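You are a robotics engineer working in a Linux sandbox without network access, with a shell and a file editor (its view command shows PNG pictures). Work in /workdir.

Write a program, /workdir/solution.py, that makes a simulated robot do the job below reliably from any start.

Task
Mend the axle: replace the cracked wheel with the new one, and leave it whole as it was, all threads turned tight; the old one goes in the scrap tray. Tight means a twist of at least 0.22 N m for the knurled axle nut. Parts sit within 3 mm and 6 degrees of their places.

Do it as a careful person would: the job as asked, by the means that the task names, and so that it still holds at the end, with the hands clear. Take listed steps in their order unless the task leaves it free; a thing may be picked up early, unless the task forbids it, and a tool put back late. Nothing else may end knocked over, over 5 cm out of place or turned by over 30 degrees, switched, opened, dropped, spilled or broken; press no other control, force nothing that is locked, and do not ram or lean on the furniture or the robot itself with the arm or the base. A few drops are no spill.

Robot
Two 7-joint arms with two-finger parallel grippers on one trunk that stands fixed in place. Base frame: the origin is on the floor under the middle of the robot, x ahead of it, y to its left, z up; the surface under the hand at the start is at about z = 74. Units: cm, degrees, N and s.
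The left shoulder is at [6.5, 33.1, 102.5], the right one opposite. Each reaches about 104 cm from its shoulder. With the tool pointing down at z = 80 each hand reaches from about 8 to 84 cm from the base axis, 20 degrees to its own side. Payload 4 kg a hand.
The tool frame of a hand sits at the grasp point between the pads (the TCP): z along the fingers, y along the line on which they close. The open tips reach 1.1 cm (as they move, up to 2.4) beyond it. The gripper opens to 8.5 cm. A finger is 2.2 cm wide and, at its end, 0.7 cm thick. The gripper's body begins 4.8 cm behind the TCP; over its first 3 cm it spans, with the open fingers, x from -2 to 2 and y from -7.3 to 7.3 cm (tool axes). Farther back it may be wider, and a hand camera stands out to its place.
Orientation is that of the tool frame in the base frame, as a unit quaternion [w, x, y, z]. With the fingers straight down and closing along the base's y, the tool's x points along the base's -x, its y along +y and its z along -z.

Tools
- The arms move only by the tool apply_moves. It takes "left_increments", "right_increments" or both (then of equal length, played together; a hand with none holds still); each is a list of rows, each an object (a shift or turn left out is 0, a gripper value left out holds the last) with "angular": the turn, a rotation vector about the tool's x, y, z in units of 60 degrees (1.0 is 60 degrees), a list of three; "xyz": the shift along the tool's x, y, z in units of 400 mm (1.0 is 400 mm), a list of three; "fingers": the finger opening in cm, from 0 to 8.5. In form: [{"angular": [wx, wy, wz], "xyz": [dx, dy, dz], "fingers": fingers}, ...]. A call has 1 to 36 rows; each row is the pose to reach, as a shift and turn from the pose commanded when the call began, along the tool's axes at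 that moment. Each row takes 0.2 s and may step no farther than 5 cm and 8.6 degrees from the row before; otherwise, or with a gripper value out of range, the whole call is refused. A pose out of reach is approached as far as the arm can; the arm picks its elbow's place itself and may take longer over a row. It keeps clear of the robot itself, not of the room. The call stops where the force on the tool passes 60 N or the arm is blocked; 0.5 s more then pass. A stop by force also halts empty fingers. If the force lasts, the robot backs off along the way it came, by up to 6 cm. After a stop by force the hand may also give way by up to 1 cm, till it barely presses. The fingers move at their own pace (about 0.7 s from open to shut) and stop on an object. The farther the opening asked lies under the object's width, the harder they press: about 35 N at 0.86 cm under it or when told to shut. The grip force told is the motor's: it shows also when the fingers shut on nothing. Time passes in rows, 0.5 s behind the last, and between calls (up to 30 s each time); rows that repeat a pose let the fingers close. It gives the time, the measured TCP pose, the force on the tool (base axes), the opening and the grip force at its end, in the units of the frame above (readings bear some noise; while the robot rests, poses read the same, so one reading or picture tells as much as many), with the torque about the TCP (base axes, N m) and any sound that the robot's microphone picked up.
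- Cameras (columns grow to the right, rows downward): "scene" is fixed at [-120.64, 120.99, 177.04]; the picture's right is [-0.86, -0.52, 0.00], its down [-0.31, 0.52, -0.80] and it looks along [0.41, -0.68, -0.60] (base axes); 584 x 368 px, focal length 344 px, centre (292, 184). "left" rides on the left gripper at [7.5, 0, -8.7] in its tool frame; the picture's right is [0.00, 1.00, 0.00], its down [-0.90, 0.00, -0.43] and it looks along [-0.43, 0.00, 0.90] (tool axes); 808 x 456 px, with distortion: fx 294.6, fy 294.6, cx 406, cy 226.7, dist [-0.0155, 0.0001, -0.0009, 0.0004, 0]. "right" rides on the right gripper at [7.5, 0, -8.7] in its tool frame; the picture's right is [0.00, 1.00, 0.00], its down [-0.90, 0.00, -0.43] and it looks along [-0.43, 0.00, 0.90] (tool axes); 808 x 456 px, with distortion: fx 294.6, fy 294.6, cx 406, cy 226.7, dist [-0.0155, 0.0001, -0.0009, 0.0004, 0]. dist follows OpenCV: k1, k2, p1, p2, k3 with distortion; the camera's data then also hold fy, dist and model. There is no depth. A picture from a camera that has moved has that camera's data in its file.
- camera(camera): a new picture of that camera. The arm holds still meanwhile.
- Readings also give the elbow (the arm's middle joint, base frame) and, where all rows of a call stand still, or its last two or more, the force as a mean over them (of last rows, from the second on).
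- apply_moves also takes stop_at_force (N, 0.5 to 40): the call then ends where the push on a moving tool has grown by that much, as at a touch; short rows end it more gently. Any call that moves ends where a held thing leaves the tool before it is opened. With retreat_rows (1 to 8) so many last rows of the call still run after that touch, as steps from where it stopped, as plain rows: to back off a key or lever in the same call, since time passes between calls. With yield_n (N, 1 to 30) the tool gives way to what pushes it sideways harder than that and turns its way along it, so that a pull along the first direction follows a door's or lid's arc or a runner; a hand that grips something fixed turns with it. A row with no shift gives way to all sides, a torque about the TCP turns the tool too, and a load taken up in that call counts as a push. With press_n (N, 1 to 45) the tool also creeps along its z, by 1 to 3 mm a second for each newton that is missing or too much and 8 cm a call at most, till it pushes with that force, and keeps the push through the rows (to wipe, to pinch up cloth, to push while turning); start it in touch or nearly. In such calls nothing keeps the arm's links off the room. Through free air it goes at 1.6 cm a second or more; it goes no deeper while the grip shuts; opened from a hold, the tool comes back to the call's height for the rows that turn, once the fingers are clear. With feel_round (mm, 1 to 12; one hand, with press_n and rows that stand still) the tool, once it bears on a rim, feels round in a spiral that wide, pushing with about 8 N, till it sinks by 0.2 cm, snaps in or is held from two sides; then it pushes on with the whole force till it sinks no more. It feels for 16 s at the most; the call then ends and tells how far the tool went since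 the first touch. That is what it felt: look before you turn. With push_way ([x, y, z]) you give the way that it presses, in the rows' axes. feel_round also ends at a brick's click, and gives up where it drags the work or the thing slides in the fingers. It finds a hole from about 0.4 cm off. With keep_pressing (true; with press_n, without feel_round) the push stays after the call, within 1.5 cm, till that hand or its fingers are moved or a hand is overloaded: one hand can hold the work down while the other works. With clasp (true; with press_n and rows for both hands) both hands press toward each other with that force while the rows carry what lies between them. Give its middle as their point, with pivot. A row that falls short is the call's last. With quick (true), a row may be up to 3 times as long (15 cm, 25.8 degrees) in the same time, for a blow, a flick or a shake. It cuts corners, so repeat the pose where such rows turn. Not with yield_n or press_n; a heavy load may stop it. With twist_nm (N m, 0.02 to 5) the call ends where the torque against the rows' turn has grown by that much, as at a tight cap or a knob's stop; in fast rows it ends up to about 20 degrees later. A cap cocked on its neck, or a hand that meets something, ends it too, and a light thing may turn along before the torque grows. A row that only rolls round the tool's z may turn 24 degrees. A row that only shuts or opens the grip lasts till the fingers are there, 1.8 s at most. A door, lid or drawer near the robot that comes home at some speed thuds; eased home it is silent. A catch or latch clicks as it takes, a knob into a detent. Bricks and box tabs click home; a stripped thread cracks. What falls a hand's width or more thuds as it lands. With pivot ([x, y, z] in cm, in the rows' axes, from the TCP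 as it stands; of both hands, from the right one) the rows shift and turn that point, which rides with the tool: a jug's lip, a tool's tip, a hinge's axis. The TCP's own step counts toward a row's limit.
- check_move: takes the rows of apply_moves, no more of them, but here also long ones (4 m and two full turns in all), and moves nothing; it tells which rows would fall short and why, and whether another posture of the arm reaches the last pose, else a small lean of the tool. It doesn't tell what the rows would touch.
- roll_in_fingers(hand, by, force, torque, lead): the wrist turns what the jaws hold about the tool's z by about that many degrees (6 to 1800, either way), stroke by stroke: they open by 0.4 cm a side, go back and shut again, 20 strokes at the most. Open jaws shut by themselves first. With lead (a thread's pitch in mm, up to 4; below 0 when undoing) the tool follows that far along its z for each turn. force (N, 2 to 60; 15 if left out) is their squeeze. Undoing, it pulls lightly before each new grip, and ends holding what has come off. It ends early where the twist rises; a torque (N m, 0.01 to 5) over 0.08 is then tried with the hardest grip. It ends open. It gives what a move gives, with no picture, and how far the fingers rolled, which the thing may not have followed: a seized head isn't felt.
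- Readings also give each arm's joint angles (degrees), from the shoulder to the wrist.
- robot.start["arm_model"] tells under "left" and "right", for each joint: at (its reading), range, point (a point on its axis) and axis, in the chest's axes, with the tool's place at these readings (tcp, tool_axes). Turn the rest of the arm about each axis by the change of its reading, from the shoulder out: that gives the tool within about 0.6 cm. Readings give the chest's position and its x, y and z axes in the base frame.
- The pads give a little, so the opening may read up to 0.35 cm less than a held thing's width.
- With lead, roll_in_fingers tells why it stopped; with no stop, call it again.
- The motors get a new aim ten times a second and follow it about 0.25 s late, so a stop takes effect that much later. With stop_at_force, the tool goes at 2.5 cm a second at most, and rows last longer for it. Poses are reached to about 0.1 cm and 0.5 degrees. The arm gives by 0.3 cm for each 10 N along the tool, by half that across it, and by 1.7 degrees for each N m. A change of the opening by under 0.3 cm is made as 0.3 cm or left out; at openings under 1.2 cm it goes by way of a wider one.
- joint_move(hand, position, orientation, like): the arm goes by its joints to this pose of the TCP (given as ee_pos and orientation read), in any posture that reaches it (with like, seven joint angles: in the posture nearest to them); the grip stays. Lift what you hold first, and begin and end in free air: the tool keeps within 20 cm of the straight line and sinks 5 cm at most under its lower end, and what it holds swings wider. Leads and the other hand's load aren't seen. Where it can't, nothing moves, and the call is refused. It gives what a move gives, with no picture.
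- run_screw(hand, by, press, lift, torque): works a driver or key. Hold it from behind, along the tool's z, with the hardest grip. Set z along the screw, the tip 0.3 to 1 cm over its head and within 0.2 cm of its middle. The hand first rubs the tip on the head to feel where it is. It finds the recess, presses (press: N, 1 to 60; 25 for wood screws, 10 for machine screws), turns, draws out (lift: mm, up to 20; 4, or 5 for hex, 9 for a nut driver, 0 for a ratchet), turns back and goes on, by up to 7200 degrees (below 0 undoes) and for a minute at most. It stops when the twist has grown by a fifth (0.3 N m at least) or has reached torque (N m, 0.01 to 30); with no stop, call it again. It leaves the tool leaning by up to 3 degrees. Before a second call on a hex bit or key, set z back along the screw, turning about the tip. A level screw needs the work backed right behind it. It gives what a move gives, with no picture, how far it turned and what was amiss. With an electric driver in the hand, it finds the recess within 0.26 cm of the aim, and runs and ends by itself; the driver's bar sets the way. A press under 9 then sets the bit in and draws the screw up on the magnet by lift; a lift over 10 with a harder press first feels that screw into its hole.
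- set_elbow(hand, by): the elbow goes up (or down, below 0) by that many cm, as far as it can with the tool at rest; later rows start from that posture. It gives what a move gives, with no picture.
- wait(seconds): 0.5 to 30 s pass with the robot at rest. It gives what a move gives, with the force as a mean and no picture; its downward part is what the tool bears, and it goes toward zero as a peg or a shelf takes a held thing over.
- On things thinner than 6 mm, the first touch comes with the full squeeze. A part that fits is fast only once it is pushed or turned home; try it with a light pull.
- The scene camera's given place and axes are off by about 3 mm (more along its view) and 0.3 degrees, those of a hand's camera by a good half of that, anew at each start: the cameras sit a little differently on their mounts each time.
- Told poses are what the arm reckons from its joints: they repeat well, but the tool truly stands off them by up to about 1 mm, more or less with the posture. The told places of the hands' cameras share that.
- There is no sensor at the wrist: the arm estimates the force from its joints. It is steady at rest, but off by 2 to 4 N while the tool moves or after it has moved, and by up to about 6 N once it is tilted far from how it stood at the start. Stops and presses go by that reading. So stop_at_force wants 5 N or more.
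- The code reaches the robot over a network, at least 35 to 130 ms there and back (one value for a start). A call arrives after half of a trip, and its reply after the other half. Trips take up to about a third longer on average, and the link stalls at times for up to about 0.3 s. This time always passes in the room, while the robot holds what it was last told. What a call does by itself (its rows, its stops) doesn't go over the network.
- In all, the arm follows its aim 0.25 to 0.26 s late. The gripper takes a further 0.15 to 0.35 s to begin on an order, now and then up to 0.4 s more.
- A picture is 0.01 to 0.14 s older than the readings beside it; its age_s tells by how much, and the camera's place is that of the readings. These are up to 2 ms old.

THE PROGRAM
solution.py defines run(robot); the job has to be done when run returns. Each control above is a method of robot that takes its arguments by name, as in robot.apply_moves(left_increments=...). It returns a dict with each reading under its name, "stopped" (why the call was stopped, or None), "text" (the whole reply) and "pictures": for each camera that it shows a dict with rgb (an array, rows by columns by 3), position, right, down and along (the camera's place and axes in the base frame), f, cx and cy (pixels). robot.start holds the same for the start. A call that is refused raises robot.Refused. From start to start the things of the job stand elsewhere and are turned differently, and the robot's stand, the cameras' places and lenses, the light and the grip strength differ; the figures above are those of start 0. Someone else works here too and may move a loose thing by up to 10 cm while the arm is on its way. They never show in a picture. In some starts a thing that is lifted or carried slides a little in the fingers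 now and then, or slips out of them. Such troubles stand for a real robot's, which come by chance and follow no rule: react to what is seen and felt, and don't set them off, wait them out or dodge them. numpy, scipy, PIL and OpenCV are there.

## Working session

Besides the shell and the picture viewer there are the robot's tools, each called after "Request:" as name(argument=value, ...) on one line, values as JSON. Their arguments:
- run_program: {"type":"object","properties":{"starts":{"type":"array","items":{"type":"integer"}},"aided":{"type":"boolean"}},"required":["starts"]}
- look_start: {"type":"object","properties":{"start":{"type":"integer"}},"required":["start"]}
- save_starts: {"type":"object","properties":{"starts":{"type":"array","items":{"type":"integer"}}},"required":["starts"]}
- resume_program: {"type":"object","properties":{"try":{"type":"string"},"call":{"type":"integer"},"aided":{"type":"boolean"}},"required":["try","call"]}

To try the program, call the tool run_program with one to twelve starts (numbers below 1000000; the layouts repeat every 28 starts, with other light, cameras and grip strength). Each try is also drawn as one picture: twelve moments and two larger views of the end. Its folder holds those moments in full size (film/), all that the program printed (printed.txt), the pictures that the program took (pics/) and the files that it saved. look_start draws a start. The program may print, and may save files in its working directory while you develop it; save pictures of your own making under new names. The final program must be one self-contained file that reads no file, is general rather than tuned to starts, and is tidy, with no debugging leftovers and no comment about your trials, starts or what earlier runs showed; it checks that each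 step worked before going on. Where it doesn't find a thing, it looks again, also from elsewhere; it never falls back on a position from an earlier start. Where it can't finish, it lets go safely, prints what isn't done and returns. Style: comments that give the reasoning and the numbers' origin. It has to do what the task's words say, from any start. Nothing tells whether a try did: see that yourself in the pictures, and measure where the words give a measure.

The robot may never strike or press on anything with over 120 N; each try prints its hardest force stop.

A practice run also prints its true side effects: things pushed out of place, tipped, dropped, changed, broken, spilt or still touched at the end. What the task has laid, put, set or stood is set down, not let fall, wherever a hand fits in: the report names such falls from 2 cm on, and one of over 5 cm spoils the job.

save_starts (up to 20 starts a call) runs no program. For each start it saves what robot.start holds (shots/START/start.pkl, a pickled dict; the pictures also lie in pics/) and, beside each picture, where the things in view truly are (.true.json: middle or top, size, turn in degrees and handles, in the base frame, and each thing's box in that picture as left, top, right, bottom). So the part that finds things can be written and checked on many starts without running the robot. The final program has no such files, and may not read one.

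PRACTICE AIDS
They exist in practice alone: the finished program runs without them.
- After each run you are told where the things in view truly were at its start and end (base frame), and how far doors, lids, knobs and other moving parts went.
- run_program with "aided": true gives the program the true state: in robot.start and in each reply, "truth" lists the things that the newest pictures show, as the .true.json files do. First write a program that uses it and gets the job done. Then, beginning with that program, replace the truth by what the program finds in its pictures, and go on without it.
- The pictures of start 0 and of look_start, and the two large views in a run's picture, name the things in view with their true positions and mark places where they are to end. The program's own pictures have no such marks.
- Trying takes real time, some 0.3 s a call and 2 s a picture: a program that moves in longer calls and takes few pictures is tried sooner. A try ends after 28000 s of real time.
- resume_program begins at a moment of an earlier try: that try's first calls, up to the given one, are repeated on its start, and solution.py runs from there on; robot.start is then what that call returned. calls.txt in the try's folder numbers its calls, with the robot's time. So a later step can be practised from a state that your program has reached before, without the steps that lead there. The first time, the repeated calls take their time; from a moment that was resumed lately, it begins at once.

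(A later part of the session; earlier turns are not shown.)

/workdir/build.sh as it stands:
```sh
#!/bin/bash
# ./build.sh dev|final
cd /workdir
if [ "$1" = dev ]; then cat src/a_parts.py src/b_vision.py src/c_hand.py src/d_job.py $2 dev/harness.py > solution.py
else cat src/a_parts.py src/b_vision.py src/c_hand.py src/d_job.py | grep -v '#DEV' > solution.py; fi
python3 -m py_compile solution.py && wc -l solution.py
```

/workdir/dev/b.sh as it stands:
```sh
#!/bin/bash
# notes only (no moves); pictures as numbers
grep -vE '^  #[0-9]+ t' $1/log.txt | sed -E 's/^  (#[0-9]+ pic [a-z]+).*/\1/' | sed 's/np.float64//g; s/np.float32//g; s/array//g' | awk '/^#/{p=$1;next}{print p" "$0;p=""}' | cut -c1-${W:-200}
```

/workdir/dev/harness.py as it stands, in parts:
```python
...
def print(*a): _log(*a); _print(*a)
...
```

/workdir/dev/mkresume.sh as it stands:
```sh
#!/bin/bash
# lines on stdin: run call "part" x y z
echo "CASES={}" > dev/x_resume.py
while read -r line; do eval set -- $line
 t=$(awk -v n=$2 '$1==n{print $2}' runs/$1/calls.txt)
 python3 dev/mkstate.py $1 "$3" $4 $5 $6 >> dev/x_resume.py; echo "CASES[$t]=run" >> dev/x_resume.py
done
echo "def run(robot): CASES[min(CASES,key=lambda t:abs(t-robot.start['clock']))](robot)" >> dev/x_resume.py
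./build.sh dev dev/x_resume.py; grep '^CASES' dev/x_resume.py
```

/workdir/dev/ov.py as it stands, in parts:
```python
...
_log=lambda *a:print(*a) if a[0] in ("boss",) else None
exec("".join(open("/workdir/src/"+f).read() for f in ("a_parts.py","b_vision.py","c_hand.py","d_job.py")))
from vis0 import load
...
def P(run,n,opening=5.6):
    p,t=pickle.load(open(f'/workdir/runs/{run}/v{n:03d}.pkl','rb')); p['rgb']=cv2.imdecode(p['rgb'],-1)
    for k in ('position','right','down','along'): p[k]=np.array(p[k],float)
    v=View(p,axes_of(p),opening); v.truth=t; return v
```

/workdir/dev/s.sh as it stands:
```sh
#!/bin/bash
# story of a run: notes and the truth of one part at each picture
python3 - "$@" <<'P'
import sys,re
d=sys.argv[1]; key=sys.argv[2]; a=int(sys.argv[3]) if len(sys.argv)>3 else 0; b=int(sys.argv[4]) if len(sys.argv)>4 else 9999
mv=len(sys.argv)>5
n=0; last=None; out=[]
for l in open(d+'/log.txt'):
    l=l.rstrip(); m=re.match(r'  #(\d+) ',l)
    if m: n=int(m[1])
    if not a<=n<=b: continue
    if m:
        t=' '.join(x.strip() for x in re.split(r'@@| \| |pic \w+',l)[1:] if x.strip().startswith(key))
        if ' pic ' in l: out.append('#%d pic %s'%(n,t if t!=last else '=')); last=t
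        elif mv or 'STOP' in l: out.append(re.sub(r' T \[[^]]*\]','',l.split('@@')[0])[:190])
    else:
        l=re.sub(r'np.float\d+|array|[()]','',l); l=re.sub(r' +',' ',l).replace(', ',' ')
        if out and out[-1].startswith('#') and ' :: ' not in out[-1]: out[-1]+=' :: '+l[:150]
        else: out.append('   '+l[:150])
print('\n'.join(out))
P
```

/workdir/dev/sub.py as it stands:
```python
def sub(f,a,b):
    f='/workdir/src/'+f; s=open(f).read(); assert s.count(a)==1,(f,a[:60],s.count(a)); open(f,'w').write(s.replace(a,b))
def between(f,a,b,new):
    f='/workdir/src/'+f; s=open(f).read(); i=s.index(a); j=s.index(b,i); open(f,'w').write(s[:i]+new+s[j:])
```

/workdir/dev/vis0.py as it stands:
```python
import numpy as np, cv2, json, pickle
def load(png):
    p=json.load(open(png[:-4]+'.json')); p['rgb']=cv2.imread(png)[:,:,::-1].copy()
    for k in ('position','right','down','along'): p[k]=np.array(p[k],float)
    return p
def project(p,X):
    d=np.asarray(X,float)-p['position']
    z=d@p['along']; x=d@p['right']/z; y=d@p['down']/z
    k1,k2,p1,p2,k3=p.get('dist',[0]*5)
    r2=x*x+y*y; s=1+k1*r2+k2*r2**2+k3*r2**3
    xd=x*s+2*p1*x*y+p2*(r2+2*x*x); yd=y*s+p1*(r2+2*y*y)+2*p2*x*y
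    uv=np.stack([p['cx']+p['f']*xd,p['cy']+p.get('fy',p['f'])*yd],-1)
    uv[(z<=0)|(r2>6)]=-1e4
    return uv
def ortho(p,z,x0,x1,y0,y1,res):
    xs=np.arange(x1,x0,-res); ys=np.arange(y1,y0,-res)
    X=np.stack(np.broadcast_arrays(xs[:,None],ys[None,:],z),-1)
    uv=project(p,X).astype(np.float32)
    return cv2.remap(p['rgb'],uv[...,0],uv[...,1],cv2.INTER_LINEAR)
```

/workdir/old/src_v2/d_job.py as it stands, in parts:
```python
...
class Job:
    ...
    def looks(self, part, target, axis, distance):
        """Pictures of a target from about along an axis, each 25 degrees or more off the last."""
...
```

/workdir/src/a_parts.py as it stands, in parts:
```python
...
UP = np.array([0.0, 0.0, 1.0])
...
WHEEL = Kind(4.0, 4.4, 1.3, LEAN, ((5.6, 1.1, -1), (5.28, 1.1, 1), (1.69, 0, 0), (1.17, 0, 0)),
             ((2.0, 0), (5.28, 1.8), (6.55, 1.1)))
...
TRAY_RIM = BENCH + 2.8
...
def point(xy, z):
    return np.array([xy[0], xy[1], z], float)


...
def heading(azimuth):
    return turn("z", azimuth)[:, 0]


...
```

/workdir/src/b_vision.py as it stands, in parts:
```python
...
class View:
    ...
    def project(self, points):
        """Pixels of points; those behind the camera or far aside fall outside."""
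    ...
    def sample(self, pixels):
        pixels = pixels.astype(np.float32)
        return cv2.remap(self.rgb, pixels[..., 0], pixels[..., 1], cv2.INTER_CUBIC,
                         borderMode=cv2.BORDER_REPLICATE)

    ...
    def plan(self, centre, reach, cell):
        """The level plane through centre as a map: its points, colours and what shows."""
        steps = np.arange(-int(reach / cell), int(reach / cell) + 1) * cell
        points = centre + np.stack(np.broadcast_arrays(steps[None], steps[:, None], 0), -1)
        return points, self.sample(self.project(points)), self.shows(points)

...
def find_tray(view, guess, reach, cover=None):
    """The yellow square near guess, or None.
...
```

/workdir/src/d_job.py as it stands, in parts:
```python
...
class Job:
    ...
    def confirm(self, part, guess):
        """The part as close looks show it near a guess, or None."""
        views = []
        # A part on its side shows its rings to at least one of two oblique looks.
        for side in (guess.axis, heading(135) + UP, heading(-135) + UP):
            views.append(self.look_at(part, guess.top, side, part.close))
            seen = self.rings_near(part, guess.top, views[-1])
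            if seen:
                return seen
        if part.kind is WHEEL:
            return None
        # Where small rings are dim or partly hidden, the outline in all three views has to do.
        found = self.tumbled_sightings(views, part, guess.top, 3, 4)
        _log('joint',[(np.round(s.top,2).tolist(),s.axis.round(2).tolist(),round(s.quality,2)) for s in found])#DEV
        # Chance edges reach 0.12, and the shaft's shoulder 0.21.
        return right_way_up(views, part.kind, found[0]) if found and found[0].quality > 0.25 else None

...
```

```bash
cd /workdir; W=260 dev/b.sh runs/032_start111 | head -40
```

```text
#2 axle fits [([-0.0, -0.03, 5.0], 0.3), ([-0.01, -0.04, 2.82], 0.29), ([-0.01, -0.01, 5.26], 0.29), ([0.01, -0.01, 4.78], 0.28)]
 on axle top wheel None
#6 flat top wheel []
 guesses []
 guesses [([59.0, 0.8, 97.4], [-0.9, -0.1, 0.5], 0.82), ([59.1, 0.9, 97.3], [-0.9, -0.1, 0.5], 0.82), ([59.0, 0.7, 97.6], [-0.9, -0.1, 0.5], 0.8), ([61.5, -0.1, 98.3], [0.5, -0.4, 0.8], 0.78), ([61.7, 0.3, 97.5], [0.4, -0.5, 0.8], 0.77), ([66.4, 14.3, 81.6], [
#9 confirm [59.   0.8 97.4] eye [-0.81 -0.    0.59] -> []
#11 confirm [59.   0.8 97.4] eye [-0.5   0.48  0.72] -> []
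#13 confirm [59.   0.8 97.4] eye [-0.58 -0.35  0.74] -> []
#16 flat top wheel []
 guesses []
 guesses [([67.5, -33.3, 78.8], [0.1, -0.1, 1.0], 0.28), ([53.2, -0.2, 91.3], [-0.0, -0.0, 1.0], 0.24), ([55.0, 16.7, 84.2], [-0.6, -0.0, 0.8], 0.23), ([56.7, 18.2, 81.2], [-0.1, 0.1, 1.0], 0.23), ([55.8, 15.1, 83.7], [-0.0, -0.9, 0.4], 0.23), ([55.7, -0.3, 89
#19 flat top wheel [([59.95, 19.96, 78.4], 0.77, 1.7)]
 guesses []
 guesses [([59.2, 19.4, 82.4], [-0.1, 0.2, 1.0], 0.76), ([58.9, 17.5, 83.5], [-0.0, -0.6, 0.8], 0.75), ([58.5, 19.1, 84.3], [-0.3, 0.3, 0.9], 0.74), ([58.8, 15.9, 83.4], [-0.7, 0.1, 0.7], 0.42), ([57.4, 4.0, 91.8], [-0.7, 0.1, 0.7], 0.41), ([59.9, 15.6, 81.7],
#21 confirm [59.2 19.4 82.4] eye [-0.02  0.03  1.  ] -> []
#23 confirm [59.2 19.4 82.4] eye [-0.37  0.61  0.7 ] -> []
#25 confirm [59.2 19.4 82.4] eye [-0.45 -0.5   0.74] -> []
#29 flat top wheel [([60.33, 2.73, 78.82], 0.57, 0.7)]
 guesses []
 guesses [([63.5, 6.1, 90.3], [0.2, -0.3, 1.0], 0.57), ([66.6, 16.4, 77.7], [0.2, -0.0, 1.0], 0.54), ([63.1, 4.8, 91.7], [0.2, -0.2, 1.0], 0.51), ([62.0, 4.2, 89.7], [-0.4, -0.9, 0.2], 0.5), ([59.5, -5.8, 93.5], [0.3, -0.7, 0.6], 0.49), ([61.6, 1.1, 96.0], [0.
#32 confirm [63.5  6.1 90.3] eye [-0.03 -0.42  0.91] -> []
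#34 confirm [63.5  6.1 90.3] eye [-0.54  0.42  0.73] -> []
#36 confirm [63.5  6.1 90.3] eye [-0.53 -0.41  0.74] -> []
#39 flat top wheel []
 guesses []
 guesses [([59.4, -1.7, 91.5], [0.2, -0.9, 0.4], 0.49), ([49.8, 1.7, 80.1], [-0.1, -0.8, 0.6], 0.47), ([51.2, 3.6, 79.3], [0.7, 0.4, 0.6], 0.45), ([51.7, 3.4, 80.3], [0.7, 0.4, 0.5], 0.44), ([60.3, -2.4, 92.5], [-0.1, -0.8, 0.6], 0.43), ([69.3, -24.0, 81.6], [
#42 confirm [49.8  1.7 80.1] eye [-0.15 -0.65  0.74] -> []
#44 confirm [49.8  1.7 80.1] eye [-0.51  0.52  0.69] -> []
#47 confirm [49.8  1.7 80.1] eye [-0.47 -0.53  0.7 ] -> []
#49 flat top wheel [([59.99, 20.05, 78.42], 0.77, 0.3)]
 guesses []
 guesses [([56.2, 18.6, 82.9], [-0.4, -0.5, 0.8], 0.77), ([56.6, 20.0, 83.1], [-0.3, 0.3, 0.9], 0.77), ([56.6, 18.6, 82.9], [-0.3, -0.5, 0.8], 0.77), ([56.3, 20.0, 83.0], [-0.5, 0.3, 0.8], 0.77), ([57.0, 18.7, 81.9], [-0.3, -0.4, 0.8], 0.77), ([56.0, 18.5, 83.
#51 confirm [56.2 18.6 82.9] eye [-0.46 -0.49  0.74] -> []
#53 confirm [56.2 18.6 82.9] eye [-0.35  0.63  0.69] -> []
#55 confirm [56.2 18.6 82.9] eye [-0.47 -0.49  0.74] -> []
#59 flat top wheel [([59.97, 20.32, 78.33], 0.66, 1.2)]
 guesses []
 guesses [([55.9, -4.2, 90.2], [-0.2, -0.5, 0.9], 0.53), ([56.3, -3.4, 89.2], [-0.3, -0.5, 0.8], 0.52), ([58.2, -1.0, 89.6], [-0.2, -0.0, 1.0], 0.51), ([56.6, 13.5, 82.2], [-0.1, -0.1, 1.0], 0.48), ([56.7, 13.8, 81.9], [-0.1, -0.1, 1.0], 0.48), ([56.0, 11.2, 8
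#63 confirm [56.  11.2 82. ] eye [-0.43 -0.68  0.59] -> []
#66 confirm [56.  11.2 82. ] eye [-0.42  0.53  0.74] -> []
```

```bash
cd /workdir; python3 - <<'E'
import sys; sys.path.insert(0,'dev')
from sub import *
sub('d_job.py','''        # A part on its side shows its rings to at least one of two oblique looks.
        for side in (guess.axis, heading(135) + UP, heading(-135) + UP):''','''        # A wheel leans little; a part on its side shows its rings to one of two oblique looks.
        for side in (UP if part.kind is WHEEL else guess.axis, heading(135) + UP, heading(-135) + UP):''')
E
dev/mkresume.sh < dev/cases.txt >/dev/null
```

```text
(no output)
```

Request:
resume_program(try="024_start111", call=236, aided=true)

```text
start 111: the program ran to its end; ended at 640 s after 30 calls; force stops 0; side effects: none; picture: runs/034_start111/film.png
truly, at the start (base frame, cm): wheel middle [60.0, 2.0, 77.8], turned -90.0 degrees; wheel middle [59.8, 20.1, 76.2], turned -9.0 degrees; wheel middle [60.0, 2.0, 91.0], turned -90.0 degrees; brass axle washer middle [60.0, 2.0, 93.4], turned -90.0 degrees; knurled axle nut middle [60.0, 2.0, 94.5], turned -90.0 degrees; cracked wheel middle [60.0, 2.0, 84.4], turned -90.0 degrees; scrap tray top [74.1, -30.9, 74.4], turned -98.0 degrees
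truly, at the end (base frame, cm): wheel middle [60.0, 2.0, 77.8], turned -90.0 degrees; wheel middle [59.8, 20.1, 76.2], turned -9.0 degrees; wheel middle [50.4, -19.2, 76.2], turned -68.0 degrees; brass axle washer middle [42.9, 20.6, 74.2], turned 96.0 degrees; knurled axle nut middle [40.1, 7.6, 74.8], turned -109.0 degrees; cracked wheel middle [60.0, 2.0, 84.4], turned -89.0 degrees; scrap tray top [74.1, -30.9, 74.4], turned -98.0 degrees; scrap tray middle [74.1, -30.9, 75.4], turned -98.0 degrees
recovered
calls 30 real 38
```

```bash
cd /workdir; ./build.sh dev
```

```text
1531 solution.py
```

Request:
run_program(starts=[100,103,106,109,113,116,120,123], aided=true)

```text
start 100: the program ran to its end; ended at 340 s after 123 calls; force stops 0; side effects: axle worn is still touched; picture: runs/035_start100/film.png
truly, at the start (base frame, cm): wheel middle [60.0, 17.0, 77.8], turned -90.0 degrees; wheel middle [57.0, 32.4, 76.2], turned 177.0 degrees; wheel middle [60.0, 17.0, 91.0], turned -90.0 degrees; brass axle washer middle [60.0, 17.0, 93.4], turned -90.0 degrees; knurled axle nut middle [60.0, 17.0, 94.5], turned -90.0 degrees; cracked wheel middle [60.0, 17.0, 84.4], turned -90.0 degrees; scrap tray top [84.3, -11.2, 74.4], turned -51.0 degrees
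truly, at the end (base frame, cm): wheel middle [60.0, 17.0, 77.8], turned -90.0 degrees; wheel middle [57.0, 32.4, 76.2], turned 177.0 degrees; axle spacer middle [52.0, 47.0, 75.1], turned -50.0 degrees; wheel middle [50.1, -8.9, 76.2], turned -116.0 degrees; cracked wheel middle [63.7, -99.6, 100.7], turned -163.0 degrees; scrap tray top [84.3, -11.2, 74.4], turned -51.0 degrees; blue clutch puck middle [55.5, 65.5, 75.9], turned -180.0 degrees; blue clutch puck middle [55.5, 70.3, 75.9], turned -180.0 degrees; red clutch puck middle [55.5, 75.1, 75.9], turned -180.0 degrees; blue clutch puck middle [55.5, 79.9, 75.9], turned -180.0 degrees
Stopped, since the tray isn't to be seen. Not done: scrap the cracked wheel; fit the new wheel; build up the stack; make sure that the nut is tight.
The hands aren't clear, since the right arm doesn't reach there.
calls 123 real 183

start 103: the program ran to its end; ended at 595 s after 248 calls; force stops 0; side effects: none; picture: runs/035_start103/film.png
truly, at the start (base frame, cm): wheel middle [60.0, 7.0, 77.8], turned -90.0 degrees; wheel middle [72.9, 26.4, 76.2], turned 87.0 degrees; wheel middle [60.0, 7.0, 91.0], turned -90.0 degrees; knurled axle nut middle [60.0, 7.0, 94.5], turned -90.0 degrees; cracked wheel middle [60.0, 7.0, 84.4], turned -90.0 degrees; scrap tray top [67.5, -20.6, 74.4], turned -94.0 degrees
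truly, at the end (base frame, cm): wheel middle [60.0, 7.0, 77.8], turned -90.0 degrees; wheel middle [60.0, 6.9, 84.4], turned 66.0 degrees; wheel middle [60.0, 6.9, 90.9], turned -91.0 degrees; brass axle washer middle [60.1, 7.0, 93.4], turned -92.0 degrees; knurled axle nut middle [60.0, 7.0, 94.4], turned -165.0 degrees; cracked wheel middle [67.7, -20.6, 76.6], turned -115.0 degrees; scrap tray top [67.5, -20.6, 74.4], turned -94.0 degrees; blue clutch puck middle [55.5, 55.5, 75.9], turned -180.0 degrees; blue clutch puck middle [55.5, 60.3, 75.9], turned -180.0 degrees; red clutch puck middle [55.5, 65.1, 75.9], turned -180.0 degrees; blue clutch puck middle [55.5, 69.9, 75.9], turned -180.0 degrees; red clutch puck middle [55.5, 74.7, 75.9], turned -180.0 degrees; knurled clutch nut middle [66.0, 68.0, 74.8], turned -90.0 degrees; red clutch puck middle [55.5, 79.5, 75.9], turned -180.0 degrees
nut: twist 0.39 N m
The axle is mended.
calls 248 real 305

start 106: the program ran to its end; ended at 609 s after 252 calls; force stops 0; side effects: none; picture: runs/035_start106/film.png
truly, at the start (base frame, cm): wheel middle [65.0, 2.0, 77.8], turned -90.0 degrees; wheel middle [64.5, 26.7, 76.2], turned 20.0 degrees; wheel middle [65.0, 2.0, 91.0], turned -90.0 degrees; knurled axle nut middle [65.0, 2.0, 94.5], turned -90.0 degrees; cracked wheel middle [65.0, 2.0, 84.4], turned -90.0 degrees; scrap tray top [69.1, -28.1, 74.4], turned -64.0 degrees
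truly, at the end (base frame, cm): wheel middle [65.0, 2.0, 77.8], turned -90.0 degrees; wheel middle [65.0, 1.9, 84.4], turned -3.0 degrees; wheel middle [65.0, 2.0, 90.9], turned -92.0 degrees; brass axle washer middle [65.1, 2.0, 93.4], turned -91.0 degrees; knurled axle nut middle [65.0, 2.0, 94.4], turned -160.0 degrees; cracked wheel middle [69.3, -28.1, 76.6], turned -116.0 degrees; scrap tray top [69.1, -28.1, 74.4], turned -64.0 degrees; blue clutch puck middle [60.5, 50.5, 75.9], turned -180.0 degrees; blue clutch puck middle [60.5, 55.3, 75.9], turned -180.0 degrees; red clutch puck middle [60.5, 60.1, 75.9], turned -180.0 degrees; blue clutch puck middle [60.5, 64.9, 75.9], turned -180.0 degrees; red clutch puck middle [60.5, 69.7, 75.9], turned -180.0 degrees; red clutch puck middle [60.5, 74.5, 75.9], turned -180.0 degrees; knurled clutch nut middle [71.0, 63.0, 74.8], turned -90.0 degrees
nut: twist 0.40 N m
The axle is mended.
calls 252 real 331

start 109: the program ran to its end; ended at 650 s after 269 calls; force stops 0; side effects: none; picture: runs/035_start109/film.png
truly, at the start (base frame, cm): wheel middle [65.0, 2.0, 77.8], turned -90.0 degrees; wheel middle [76.6, 25.7, 76.2], turned 71.0 degrees; wheel middle [65.0, 2.0, 91.0], turned -90.0 degrees; brass axle washer middle [65.0, 2.0, 93.4], turned -90.0 degrees; knurled axle nut middle [65.0, 2.0, 94.5], turned -90.0 degrees; cracked wheel middle [65.0, 2.0, 84.4], turned -90.0 degrees; scrap tray top [71.5, -20.4, 74.4], turned -114.0 degrees
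truly, at the end (base frame, cm): wheel middle [65.0, 2.0, 77.8], turned -90.0 degrees; wheel middle [65.0, 2.0, 84.4], turned 48.0 degrees; wheel middle [65.0, 1.9, 90.9], turned -92.0 degrees; brass axle washer middle [65.0, 1.9, 93.4], turned -91.0 degrees; knurled axle nut middle [65.0, 2.0, 94.4], turned -162.0 degrees; cracked wheel middle [71.6, -20.4, 76.6], turned -110.0 degrees; scrap tray top [71.5, -20.4, 74.4], turned -114.0 degrees; blue clutch puck middle [60.5, 50.5, 75.9], turned -180.0 degrees; blue clutch puck middle [60.5, 55.3, 75.9], turned -180.0 degrees; red clutch puck middle [60.5, 60.1, 75.9], turned -180.0 degrees; blue clutch puck middle [60.5, 64.9, 75.9], turned -180.0 degrees; red clutch puck middle [60.5, 69.7, 75.9], turned -180.0 degrees; red clutch puck middle [60.5, 74.5, 75.9], turned -180.0 degrees; knurled clutch nut middle [71.0, 63.0, 74.8], turned -90.0 degrees
middle wheel: it slipped out of the fingers
nut: twist 0.34 N m
The axle is mended.
calls 269 real 349

start 113: the program ran to its end; ended at 595 s after 248 calls; force stops 0; side effects: none; picture: runs/035_start113/film.png
truly, at the start (base frame, cm): wheel middle [65.0, 12.0, 77.8], turned -90.0 degrees; wheel middle [60.7, 36.9, 76.2], turned -16.0 degrees; wheel middle [65.0, 12.0, 91.0], turned -90.0 degrees; brass axle washer middle [65.0, 12.0, 93.4], turned -90.0 degrees; knurled axle nut middle [65.0, 12.0, 94.5], turned -90.0 degrees; cracked wheel middle [65.0, 12.0, 84.4], turned -90.0 degrees; scrap tray top [67.5, -23.0, 74.4], turned -100.0 degrees; scrap tray middle [67.5, -23.0, 75.4], turned -100.0 degrees
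truly, at the end (base frame, cm): wheel middle [65.0, 12.0, 77.8], turned -90.0 degrees; wheel middle [65.0, 12.1, 84.4], turned -42.0 degrees; wheel middle [65.0, 12.0, 90.9], turned -92.0 degrees; brass axle washer middle [65.0, 12.0, 93.4], turned -93.0 degrees; knurled axle nut middle [65.0, 12.0, 94.4], turned 90.0 degrees; cracked wheel middle [67.7, -23.1, 76.6], turned -118.0 degrees; scrap tray top [67.5, -23.0, 74.4], turned -100.0 degrees; blue clutch puck middle [60.5, 60.5, 75.9], turned -180.0 degrees; blue clutch puck middle [60.5, 65.3, 75.9], turned -180.0 degrees; red clutch puck middle [60.5, 70.1, 75.9], turned -180.0 degrees; blue clutch puck middle [60.5, 74.9, 75.9], turned -180.0 degrees
nut: twist 0.28 N m
The axle is mended.
calls 248 real 305

start 116: the program ran to its end; ended at 594 s after 248 calls; force stops 0; side effects: none; picture: runs/035_start116/film.png
truly, at the start (base frame, cm): wheel middle [60.0, 7.0, 77.8], turned -90.0 degrees; wheel middle [47.9, 26.7, 76.2], turned 66.0 degrees; wheel middle [60.0, 7.0, 91.0], turned -90.0 degrees; brass axle washer middle [60.0, 7.0, 93.4], turned -90.0 degrees; knurled axle nut middle [60.0, 7.0, 94.5], turned -90.0 degrees; cracked wheel middle [60.0, 7.0, 84.4], turned -90.0 degrees; scrap tray top [65.3, -27.3, 74.4], turned -115.0 degrees
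truly, at the end (base frame, cm): wheel middle [60.0, 7.0, 77.8], turned -90.0 degrees; axle spacer middle [60.0, 7.0, 81.1], turned -90.0 degrees; wheel middle [60.0, 7.0, 84.4], turned 32.0 degrees; wheel middle [60.0, 7.0, 90.9], turned -91.0 degrees; brass axle washer middle [60.0, 7.0, 93.4], turned -91.0 degrees; knurled axle nut middle [60.0, 7.0, 94.4], turned -167.0 degrees; cracked wheel middle [65.5, -27.3, 76.6], turned -120.0 degrees; scrap tray top [65.3, -27.3, 74.4], turned -115.0 degrees; blue clutch puck middle [55.5, 55.5, 75.9], turned -180.0 degrees; blue clutch puck middle [55.5, 60.3, 75.9], turned -180.0 degrees; red clutch puck middle [55.5, 65.1, 75.9], turned -180.0 degrees; blue clutch puck middle [55.5, 69.9, 75.9], turned -180.0 degrees; red clutch puck middle [55.5, 74.7, 75.9], turned -180.0 degrees; knurled clutch nut middle [66.0, 68.0, 74.8], turned -90.0 degrees; red clutch puck middle [55.5, 79.5, 75.9], turned -180.0 degrees
nut: twist 0.31 N m
The axle is mended.
calls 248 real 321

start 120: the program ran to its end; ended at 639 s after 267 calls; force stops 0; side effects: none; picture: runs/035_start120/film.png
truly, at the start (base frame, cm): wheel middle [65.0, 2.0, 77.8], turned -90.0 degrees; wheel middle [62.2, 21.2, 76.2], turned -54.0 degrees; wheel middle [65.0, 2.0, 91.0], turned -90.0 degrees; brass axle washer middle [65.0, 2.0, 93.4], turned -90.0 degrees; knurled axle nut middle [65.0, 2.0, 94.5], turned -90.0 degrees; cracked wheel middle [65.0, 2.0, 84.4], turned -90.0 degrees; scrap tray top [67.7, -16.1, 74.4], turned -91.0 degrees
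truly, at the end (base frame, cm): wheel middle [65.0, 2.0, 77.8], turned -90.0 degrees; wheel middle [65.0, 2.0, 84.4], turned -71.0 degrees; wheel middle [65.0, 2.0, 90.9], turned -91.0 degrees; brass axle washer middle [65.1, 1.9, 93.4], turned -91.0 degrees; knurled axle nut middle [65.0, 2.0, 94.4], turned -158.0 degrees; cracked wheel middle [67.8, -16.2, 76.6], turned -105.0 degrees; scrap tray top [67.7, -16.1, 74.4], turned -91.0 degrees; blue clutch puck middle [60.5, 50.5, 75.9], turned -180.0 degrees; blue clutch puck middle [60.5, 55.3, 75.9], turned -180.0 degrees; red clutch puck middle [60.5, 60.1, 75.9], turned -180.0 degrees; blue clutch puck middle [60.5, 64.9, 75.9], turned -180.0 degrees; red clutch puck middle [60.5, 69.7, 75.9], turned -180.0 degrees; red clutch puck middle [60.5, 74.5, 75.9], turned -180.0 degrees; knurled clutch nut middle [71.0, 63.0, 74.8], turned -90.0 degrees
top wheel: it slipped out of the fingers
nut: twist 0.45 N m
The axle is mended.
calls 267 real 346

start 123: the program ran to its end; ended at 626 s after 259 calls; force stops 0; side effects: none; picture: runs/035_start123/film.png
truly, at the start (base frame, cm): wheel middle [60.0, -13.0, 77.8], turned -90.0 degrees; wheel middle [64.9, 15.4, 76.2], turned 171.0 degrees; wheel middle [60.0, -13.0, 91.0], turned -90.0 degrees; brass axle washer middle [60.0, -13.0, 93.4], turned -90.0 degrees; knurled axle nut middle [60.0, -13.0, 94.5], turned -90.0 degrees; cracked wheel middle [60.0, -13.0, 84.4], turned -90.0 degrees; scrap tray top [82.7, -30.3, 74.4], turned -109.0 degrees
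truly, at the end (base frame, cm): wheel middle [60.0, -13.0, 77.8], turned -90.0 degrees; wheel middle [60.0, -12.9, 84.4], turned 146.0 degrees; axle spacer middle [60.0, -13.0, 87.7], turned -83.0 degrees; wheel middle [60.0, -12.9, 90.9], turned -92.0 degrees; knurled axle nut middle [60.0, -13.0, 94.4], turned -165.0 degrees; cracked wheel middle [83.1, -30.2, 76.6], turned -108.0 degrees; scrap tray top [82.7, -30.3, 74.4], turned -109.0 degrees; blue clutch puck middle [55.5, 49.9, 75.9], turned -180.0 degrees; red clutch puck middle [55.5, 54.7, 75.9], turned -180.0 degrees; red clutch puck middle [55.5, 45.1, 75.9], turned -180.0 degrees; red clutch puck middle [55.5, 59.5, 75.9], turned -180.0 degrees; blue clutch puck middle [55.5, 40.3, 75.9], turned -180.0 degrees; blue clutch puck middle [55.5, 35.5, 75.9], turned -180.0 degrees; knurled clutch nut middle [66.0, 48.0, 74.8], turned -90.0 degrees; stepped steel collar middle [66.0, 59.0, 74.9], turned -90.0 degrees
nut: twist 0.30 N m
The axle is mended.
calls 259 real 330
```

```bash
cd /workdir; W=330 dev/b.sh runs/035_start100 | head -4; dev/s.sh runs/035_start100 tray 100 130 m | cut -c1-220
```

```text
#6 survey [([60.1, 17.1, 93.0], 1.0), ([60.0, 17.0, 93.3], 0.89), ([57.1, 32.6, 78.4], 0.87)] Tray(middle=([ 58.7, -48.3]), yaw=0)
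#9 sight [([60.01, 16.84, 93.27], 0.99)]
#13 sight [([60.14, 17.1, 93.12], 1.0)]
#15 sight [([60.02, 17.12, 93.02], 1.0)]
#100 pic tray [84.3, -11.2, 74.4] tNone :: flat upper spacer [[52.14 47.08 76.19] 0.57 0.0 [52.14 47.08 76.2] 0.89 0.0]
  #101 t286 l n7  [51.69, 46.57, 100.06] F [-0.3, 1.1, 0.1] w 4.63 g 0.0 J [20, 9, 26, 119, 42, 27, -71]  
  #102 t289 l n11  [59.57, 17.06, 102.34] F [-0.5, 0.3, -0.7] w 5.64 g 0.0 J [31, 15, 6, 105, 33, 29, -54]  
#103 pic = :: axle fits [[-0.03 -0.02 0.07] 0.91 [-0.02 -0.01 0.03] 0.9 [-0.01 -0.0 0.03] 0.89 [-0.01 -0.0 0.02] 0.88]
   on axle middle wheel [60.03 17.04 86.67] 0.91 1.5
   wear 0.09 0.77
  #104 t292 l n3  [59.48, 17.11, 106.15] F [-0.2, 0.4, 0.5] w 5.64 g 0.1 J [29, 13, 4, 100, 29, 35, -49]  
  #105 t295 l n0 {'hand': 'left'} [44.01, 51.97, 107.99] F [0.6, 0.1, 1.0] w 5.64 g 0.1 J [-16, 15, 14, 82, -3, 82, 5]  
  #106 t301 r n24  [59.41, 16.93, 102.42] F [-2.2, -0.5, 0.5] w 5.64 g 0.1 J [45, 37, -7, 69, 31, 42, -44]  
#107 pic = :: axle fits [[-0.03 0.03 -0.01] 0.81 [-0.03 0.03 -0.05] 0.8 [-0.03 0.03 -0.03] 0.8 [-0.03 0.03 -0.02] 0.8]
   on axle middle wheel [60.03 17.09 86.59] 0.81 0.4
  #108 t309 r n30 {'stop_at_force': 8.0} [59.51, 16.81, 87.78] F [-1.8, -1.1, 1.0] w 5.59 g 0.0 J [50, 46, 2, 80, 39, 22, -58]  
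  #109 t311 r n1  [59.54, 16.79, 87.84] F [-1.5, -1.3, 1.3] w 4.0 g 34.8 J [50, 46, 2, 80, 39, 22, -58]  
  #110 t318 r n30 {'stop_at_force': 15.0} [59.58, 16.8, 102.39] F [-3.3, -0.1, -1.3] w 4.0 g 34.9 J [45, 37, -7, 69, 31, 42, -44]  
  #111 t323 r n22  [58.13, -47.94, 102.57] F [-4.4, -0.4, -1.8] w 4.0 g 35.0 J [11, 14, 21, 108, 28, 27, -50]  
  #112 t325 r n7  [58.23, -47.92, 84.58] F [-3.2, -1.3, -0.5] w 4.0 g 34.6 J [22, 39, 40, 121, 31, -9, -65]  
  #113 t326 r n2  [58.21, -47.93, 84.0] F [-3.2, -1.5, -0.9] w 4.0 g 34.7 J [22, 40, 40, 121, 31, -8, -65]  
#114 pic = :: gauge [ 58.67 -48.28 82.77] [[58.62 -48.24 82.45] 0.94 0.2 [58.62 -48.24 82.44] 0.94 0.3]
   tray Traymiddle=[ 59.9 -62.1] yaw=0
  #115 t329 r n6  [59.57, -61.76, 84.13] F [-2.2, 0.2, -0.9] w 4.0 g 34.7 J [-1, 41, 27, 108, 33, 0, -64]  
#116 pic = :: gauge [ 59.91 -62.12 82.58] [[59.91 -62.07 82.62] 0.95 0.5 [59.95 -62.11 82.28] 0.74 1.3]
   tray Traymiddle=[ 62.  -75.9] yaw=10
  #117 t332 r n6  [61.78, -75.55, 84.25] F [-2.2, -0.4, -1.5] w 4.0 g 34.4 J [-23, 47, 11, 88, 37, 14, -62]  
#118 pic = :: gauge [ 62.06 -75.92 82.74] [[62.02 -75.94 82.74] 0.95 0.1 [62.05 -75.99 82.5] 0.9 1.0]
   tray Traymiddle=[ 64.1 -89.7] yaw=25
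  #119 t334 r n6  [63.93, -89.24, 84.3] F [-1.1, -0.7, -1.3] w 4.0 g 34.8 J [-39, 58, 0, 61, 31, 28, -47]  
#120 pic = :: gauge [ 64.15 -89.65 82.79] [[64.1 -89.68 82.7] 0.95 0.4 [64.13 -89.73 82.39] 0.91 1.4]
   tray Traymiddle=[ 66.8 -103.2] yaw=25
  #121 t337 r n6  [66.36, -102.66, 84.07] F [-2.3, -0.9, -1.4] w 4.0 g 34.7 J [-49, 84, -21, 3, 22, 55, -1]  
#122 pic = :: gauge [ 66.62 -103.06 82.47] [[66.77 -103.05 82.62] 0.87 1.5 [67.14 -103.22 82.23] 0.58 3.1]
   tray Traymiddle=[ 70.4 -115.5] yaw=0
   Stopped since the tray isn't to be seen. Not done: scrap the cracked wheel; fit the new wheel; build up the stack; make sure that the nut is tight.
  #123 t340 r n7  [63.44, -99.24, 105.19] F [-4.2, 2.3, 6.8] w 4.0 g 34.5 J [-49, 68, -5, 1, 5, 71, 0]  
   The hands aren't clear since the right arm doesn't reach there.
```

View /workdir/runs/035_start100/film.png

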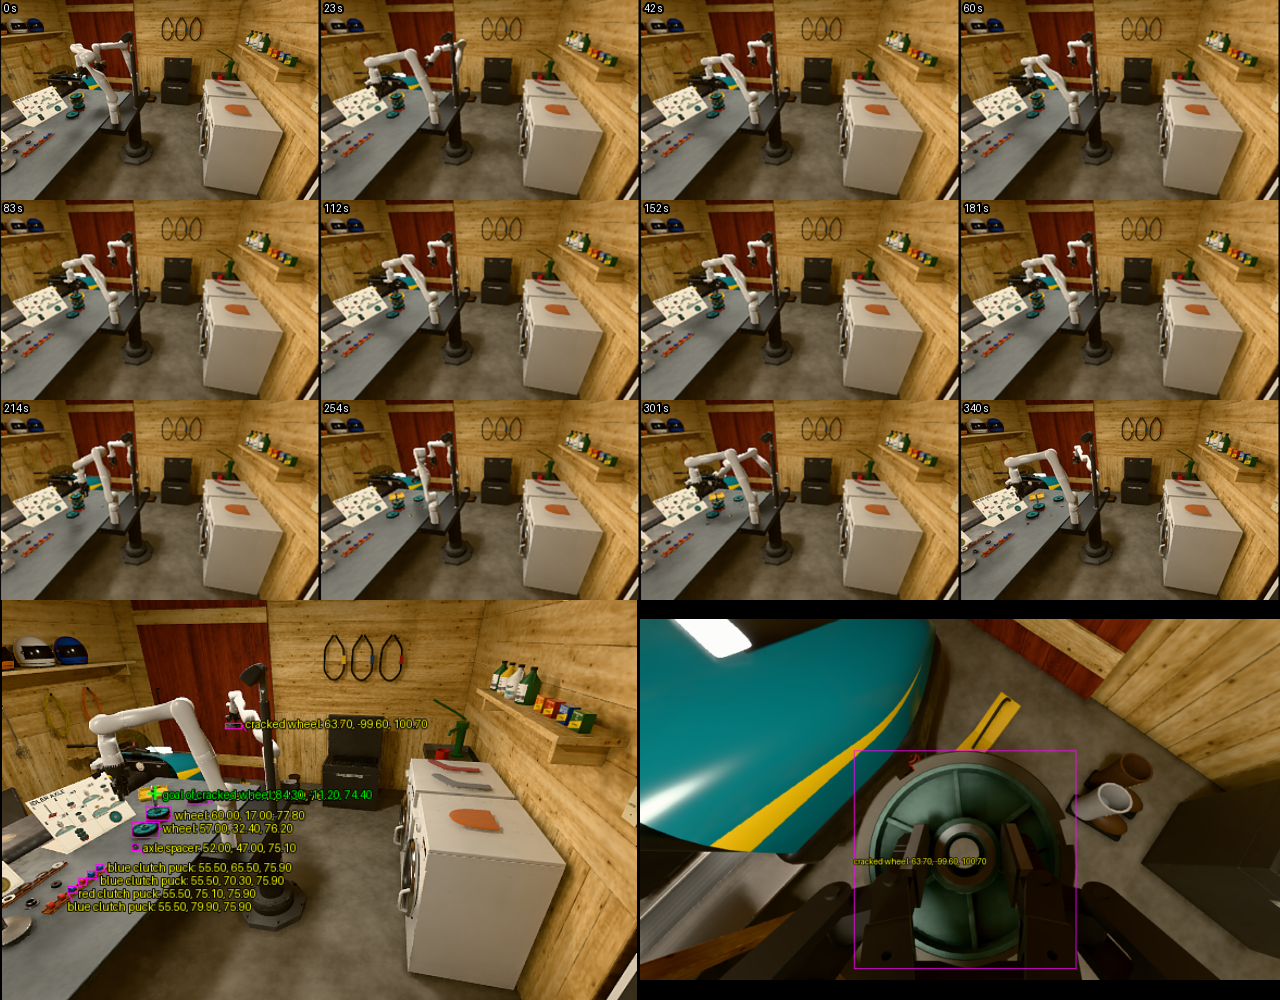

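```bash
cd /workdir; cat > dev/t_tray.py <<'E'
import sys; sys.path.insert(0,'/workdir/dev')
from ov import *
v=P('035_start100',6); v2=P('035_start100',114,4.0)
ims=[]
for w in (v,v2):
    im=np.ascontiguousarray(w.picture['rgb'][:,:,::-1]); r,g,b=np.moveaxis(w.rgb,-1,0)
    y=(((r+g)/2-b>0.2*r)&(g>0.6*r)&(r>40))
    s=np.clip(((r+g)/2-b)/np.maximum(r,1),0,1)
    ims.append(np.hstack([im,cv2.cvtColor(np.uint8(y*(80+175*s)),cv2.COLOR_GRAY2BGR)]))
cv2.imwrite('dev/a.png',np.vstack(ims))
for p in ((84.3,-11.2,74.4),(58.7,-48.3,76.8),(55,-20,74),(45,0,74),(60,-35,74)):
    print(p,v.sample(v.project(np.array([[p]],float)))[0,0].round())
E
python3 dev/t_tray.py
```

```text
(84.3, -11.2, 74.4) [245. 193. 108.]
(58.7, -48.3, 76.8) [98. 84. 63.]
(55, -20, 74) [145. 143. 132.]
(45, 0, 74) [132. 129. 119.]
(60, -35, 74) [141. 139. 127.]
```

View /workdir/dev/a.png

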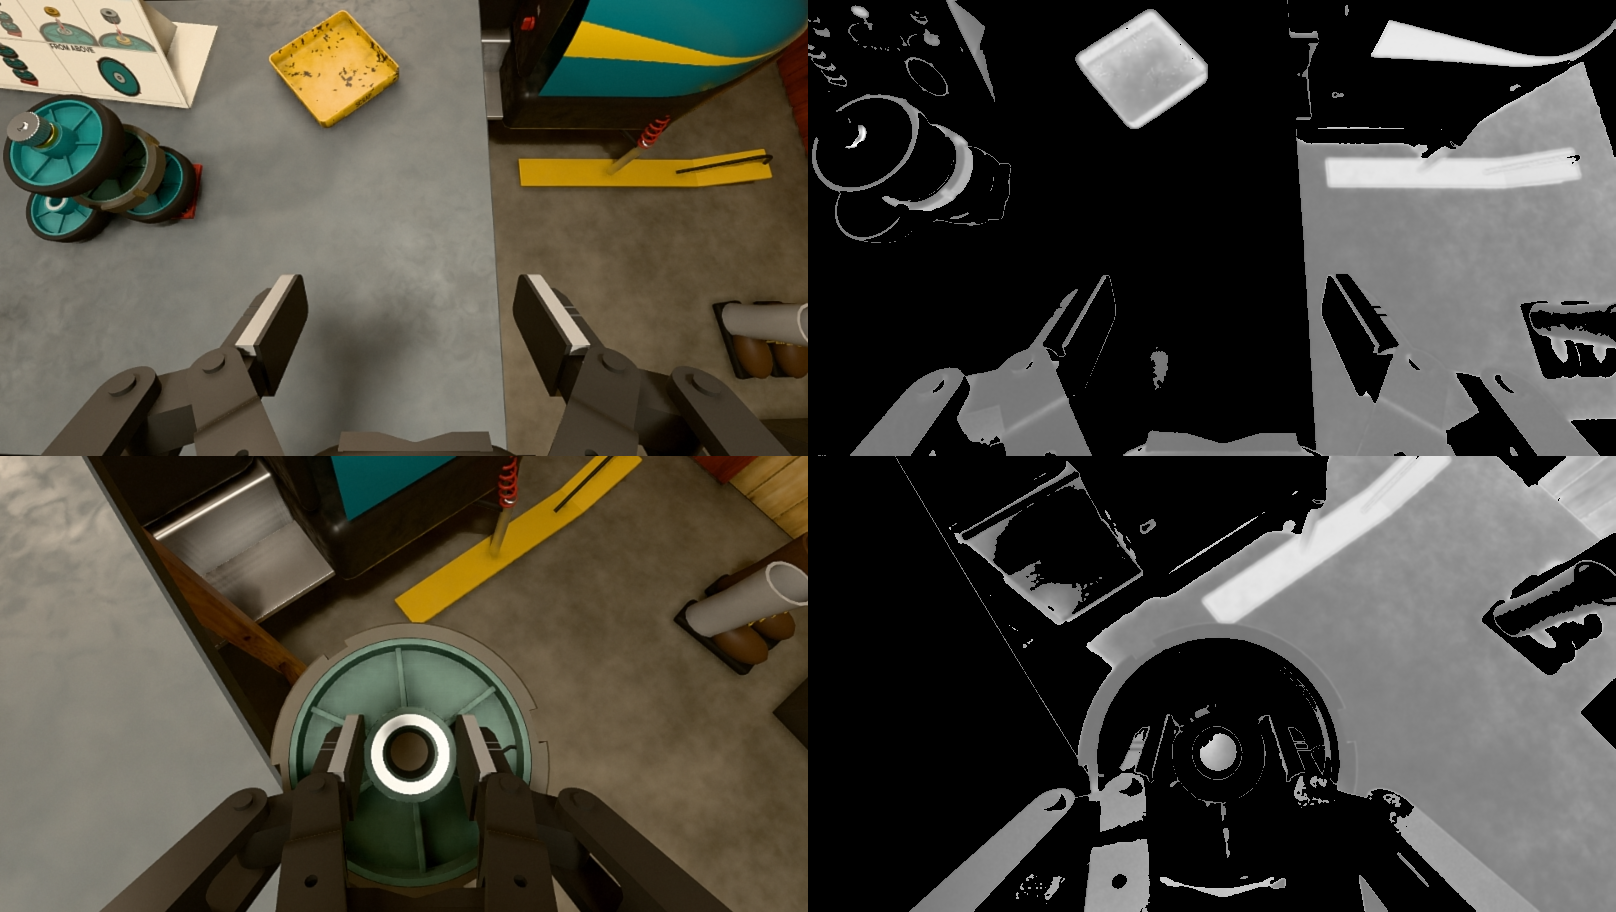

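```bash
cd /workdir; python3 - <<'E'
import json,glob,collections
S={}
for f in sorted(glob.glob('shots/*/pics/*.true.json')):
    d=json.load(open(f)); 
    L=d if isinstance(d,list) else d.get('things',d)
    for o in L:
        if 'tray' in o['name']: S.setdefault(int(f.split('/')[1]),set()).add(json.dumps({k:v for k,v in o.items() if k!='box' and 'box' not in k}))
for k in sorted(S): print(k,list(S[k])[0][:200])
E
cat >> dev/t_tray.py <<'E'
pts,col,sh=v.plan(point((62,-12),TRAY_RIM),58,0.15)
cv2.imwrite('dev/a.png',np.uint8(np.clip(col*(0.4+0.6*sh[...,None]),0,255))[:,:,::-1])
print([o for o in v.truth if 'tray' in o['name']])
print(find_tray(v,np.array([84.,-11]),3))
E
python3 dev/t_tray.py
```

```text
0 {"name": "scrap tray", "top": [81.0, -13.6, 74.4], "size": [17.4, 17.4], "yaw": -117.0}
1 {"name": "scrap tray", "top": [67.5, -23.0, 74.4], "size": [17.4, 17.4], "yaw": -100.0}
2 {"name": "scrap tray", "top": [88.5, -27.6, 74.4], "size": [17.4, 17.4], "yaw": -92.0}
3 {"name": "scrap tray", "top": [72.7, -38.8, 74.4], "size": [17.4, 17.4], "yaw": -104.0}
4 {"name": "scrap tray", "centre": [65.3, -27.3, 75.4], "size": [18.0, 18.0, 2.8], "yaw": -115.0, "tilt": 0, "foot_top_z": [74.0, 76.8]}
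5 {"name": "scrap tray", "top": [82.3, -16.7, 74.4], "size": [17.4, 17.4], "yaw": -125.0}
6 {"name": "scrap tray", "top": [68.4, -34.2, 74.4], "size": [17.4, 17.4], "yaw": -99.0}
7 {"name": "scrap tray", "top": [82.6, -21.0, 74.4], "size": [17.4, 17.4], "yaw": -90.0}
8 {"name": "scrap tray", "top": [67.7, -16.1, 74.4], "size": [17.4, 17.4], "yaw": -91.0}
9 {"name": "scrap tray", "top": [67.2, -38.8, 74.4], "size": [17.4, 17.4], "yaw": -120.0}
10 {"name": "scrap tray", "top": [82.9, -20.8, 74.4], "size": [17.4, 17.4], "yaw": -117.0}
11 {"name": "scrap tray", "top": [82.7, -30.3, 74.4], "size": [17.4, 17.4], "yaw": -109.0}
12 {"name": "scrap tray", "top": [75.7, -19.6, 74.4], "size": [17.4, 17.4], "yaw": -85.0}
13 {"name": "scrap tray", "top": [79.0, -13.2, 74.4], "size": [17.4, 17.4], "yaw": -91.0}
14 {"name": "scrap tray", "top": [84.3, -16.9, 74.4], "size": [17.4, 17.4], "yaw": -124.0}
15 {"name": "scrap tray", "top": [61.3, -32.3, 74.4], "size": [17.4, 17.4], "yaw": -114.0}
16 {"name": "scrap tray", "top": [84.3, -11.2, 74.4], "size": [17.4, 17.4], "yaw": -51.0}
17 {"name": "scrap tray", "top": [77.2, -24.0, 74.4], "size": [17.4, 17.4], "yaw": -81.0}
18 {"name": "scrap tray", "top": [66.8, -28.7, 74.4], "size": [17.4, 17.4], "yaw": -104.0}
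19 {"name": "scrap tray", "top": [67.5, -20.6, 74.4], "size": [17.4, 17.4], "yaw": -94.0}
20 {"name": "scrap tray", "top": [83.4, -27.1, 74.4], "size": [17.4, 17.4], "yaw": -95.0}
21 {"name": "scrap tray", "top": [64.1, -32.9, 74.4], "size": [17.4, 17.4], "yaw": -91.0}
22 {"name": "scrap tray", "top": [69.1, -28.1, 74.4], "size": [17.4, 17.4], "yaw": -64.0}
23 {"name": "scrap tray", "top": [64.3, -27.2, 74.4], "size": [17.4, 17.4], "yaw": -85.0}
24 {"name": "scrap tray", "top": [91.1, -0.8, 74.4], "size": [17.4, 17.4], "yaw": -99.0}
25 {"name": "scrap tray", "top": [71.5, -20.4, 74.4], "size": [17.4, 17.4], "yaw": -114.0}
26 {"name": "scrap tray", "top": [74.7, -30.2, 74.4], "size": [17.4, 17.4], "yaw": -85.0}
27 {"name": "scrap tray", "top": [74.1, -30.8, 74.4], "size": [17.4, 17.4], "yaw": -98.0}
(84.3, -11.2, 74.4) [245. 193. 108.]
(58.7, -48.3, 76.8) [98. 84. 63.]
(55, -20, 74) [145. 143. 132.]
(45, 0, 74) [132. 129. 119.]
(60, -35, 74) [141. 139. 127.]
[{'name': 'scrap tray', 'top': [84.3, -11.2, 74.4], 'size': [17.4, 17.4], 'yaw': -51.0}]
Tray(middle=array([ 83.7, -11.6]), yaw=35)
```

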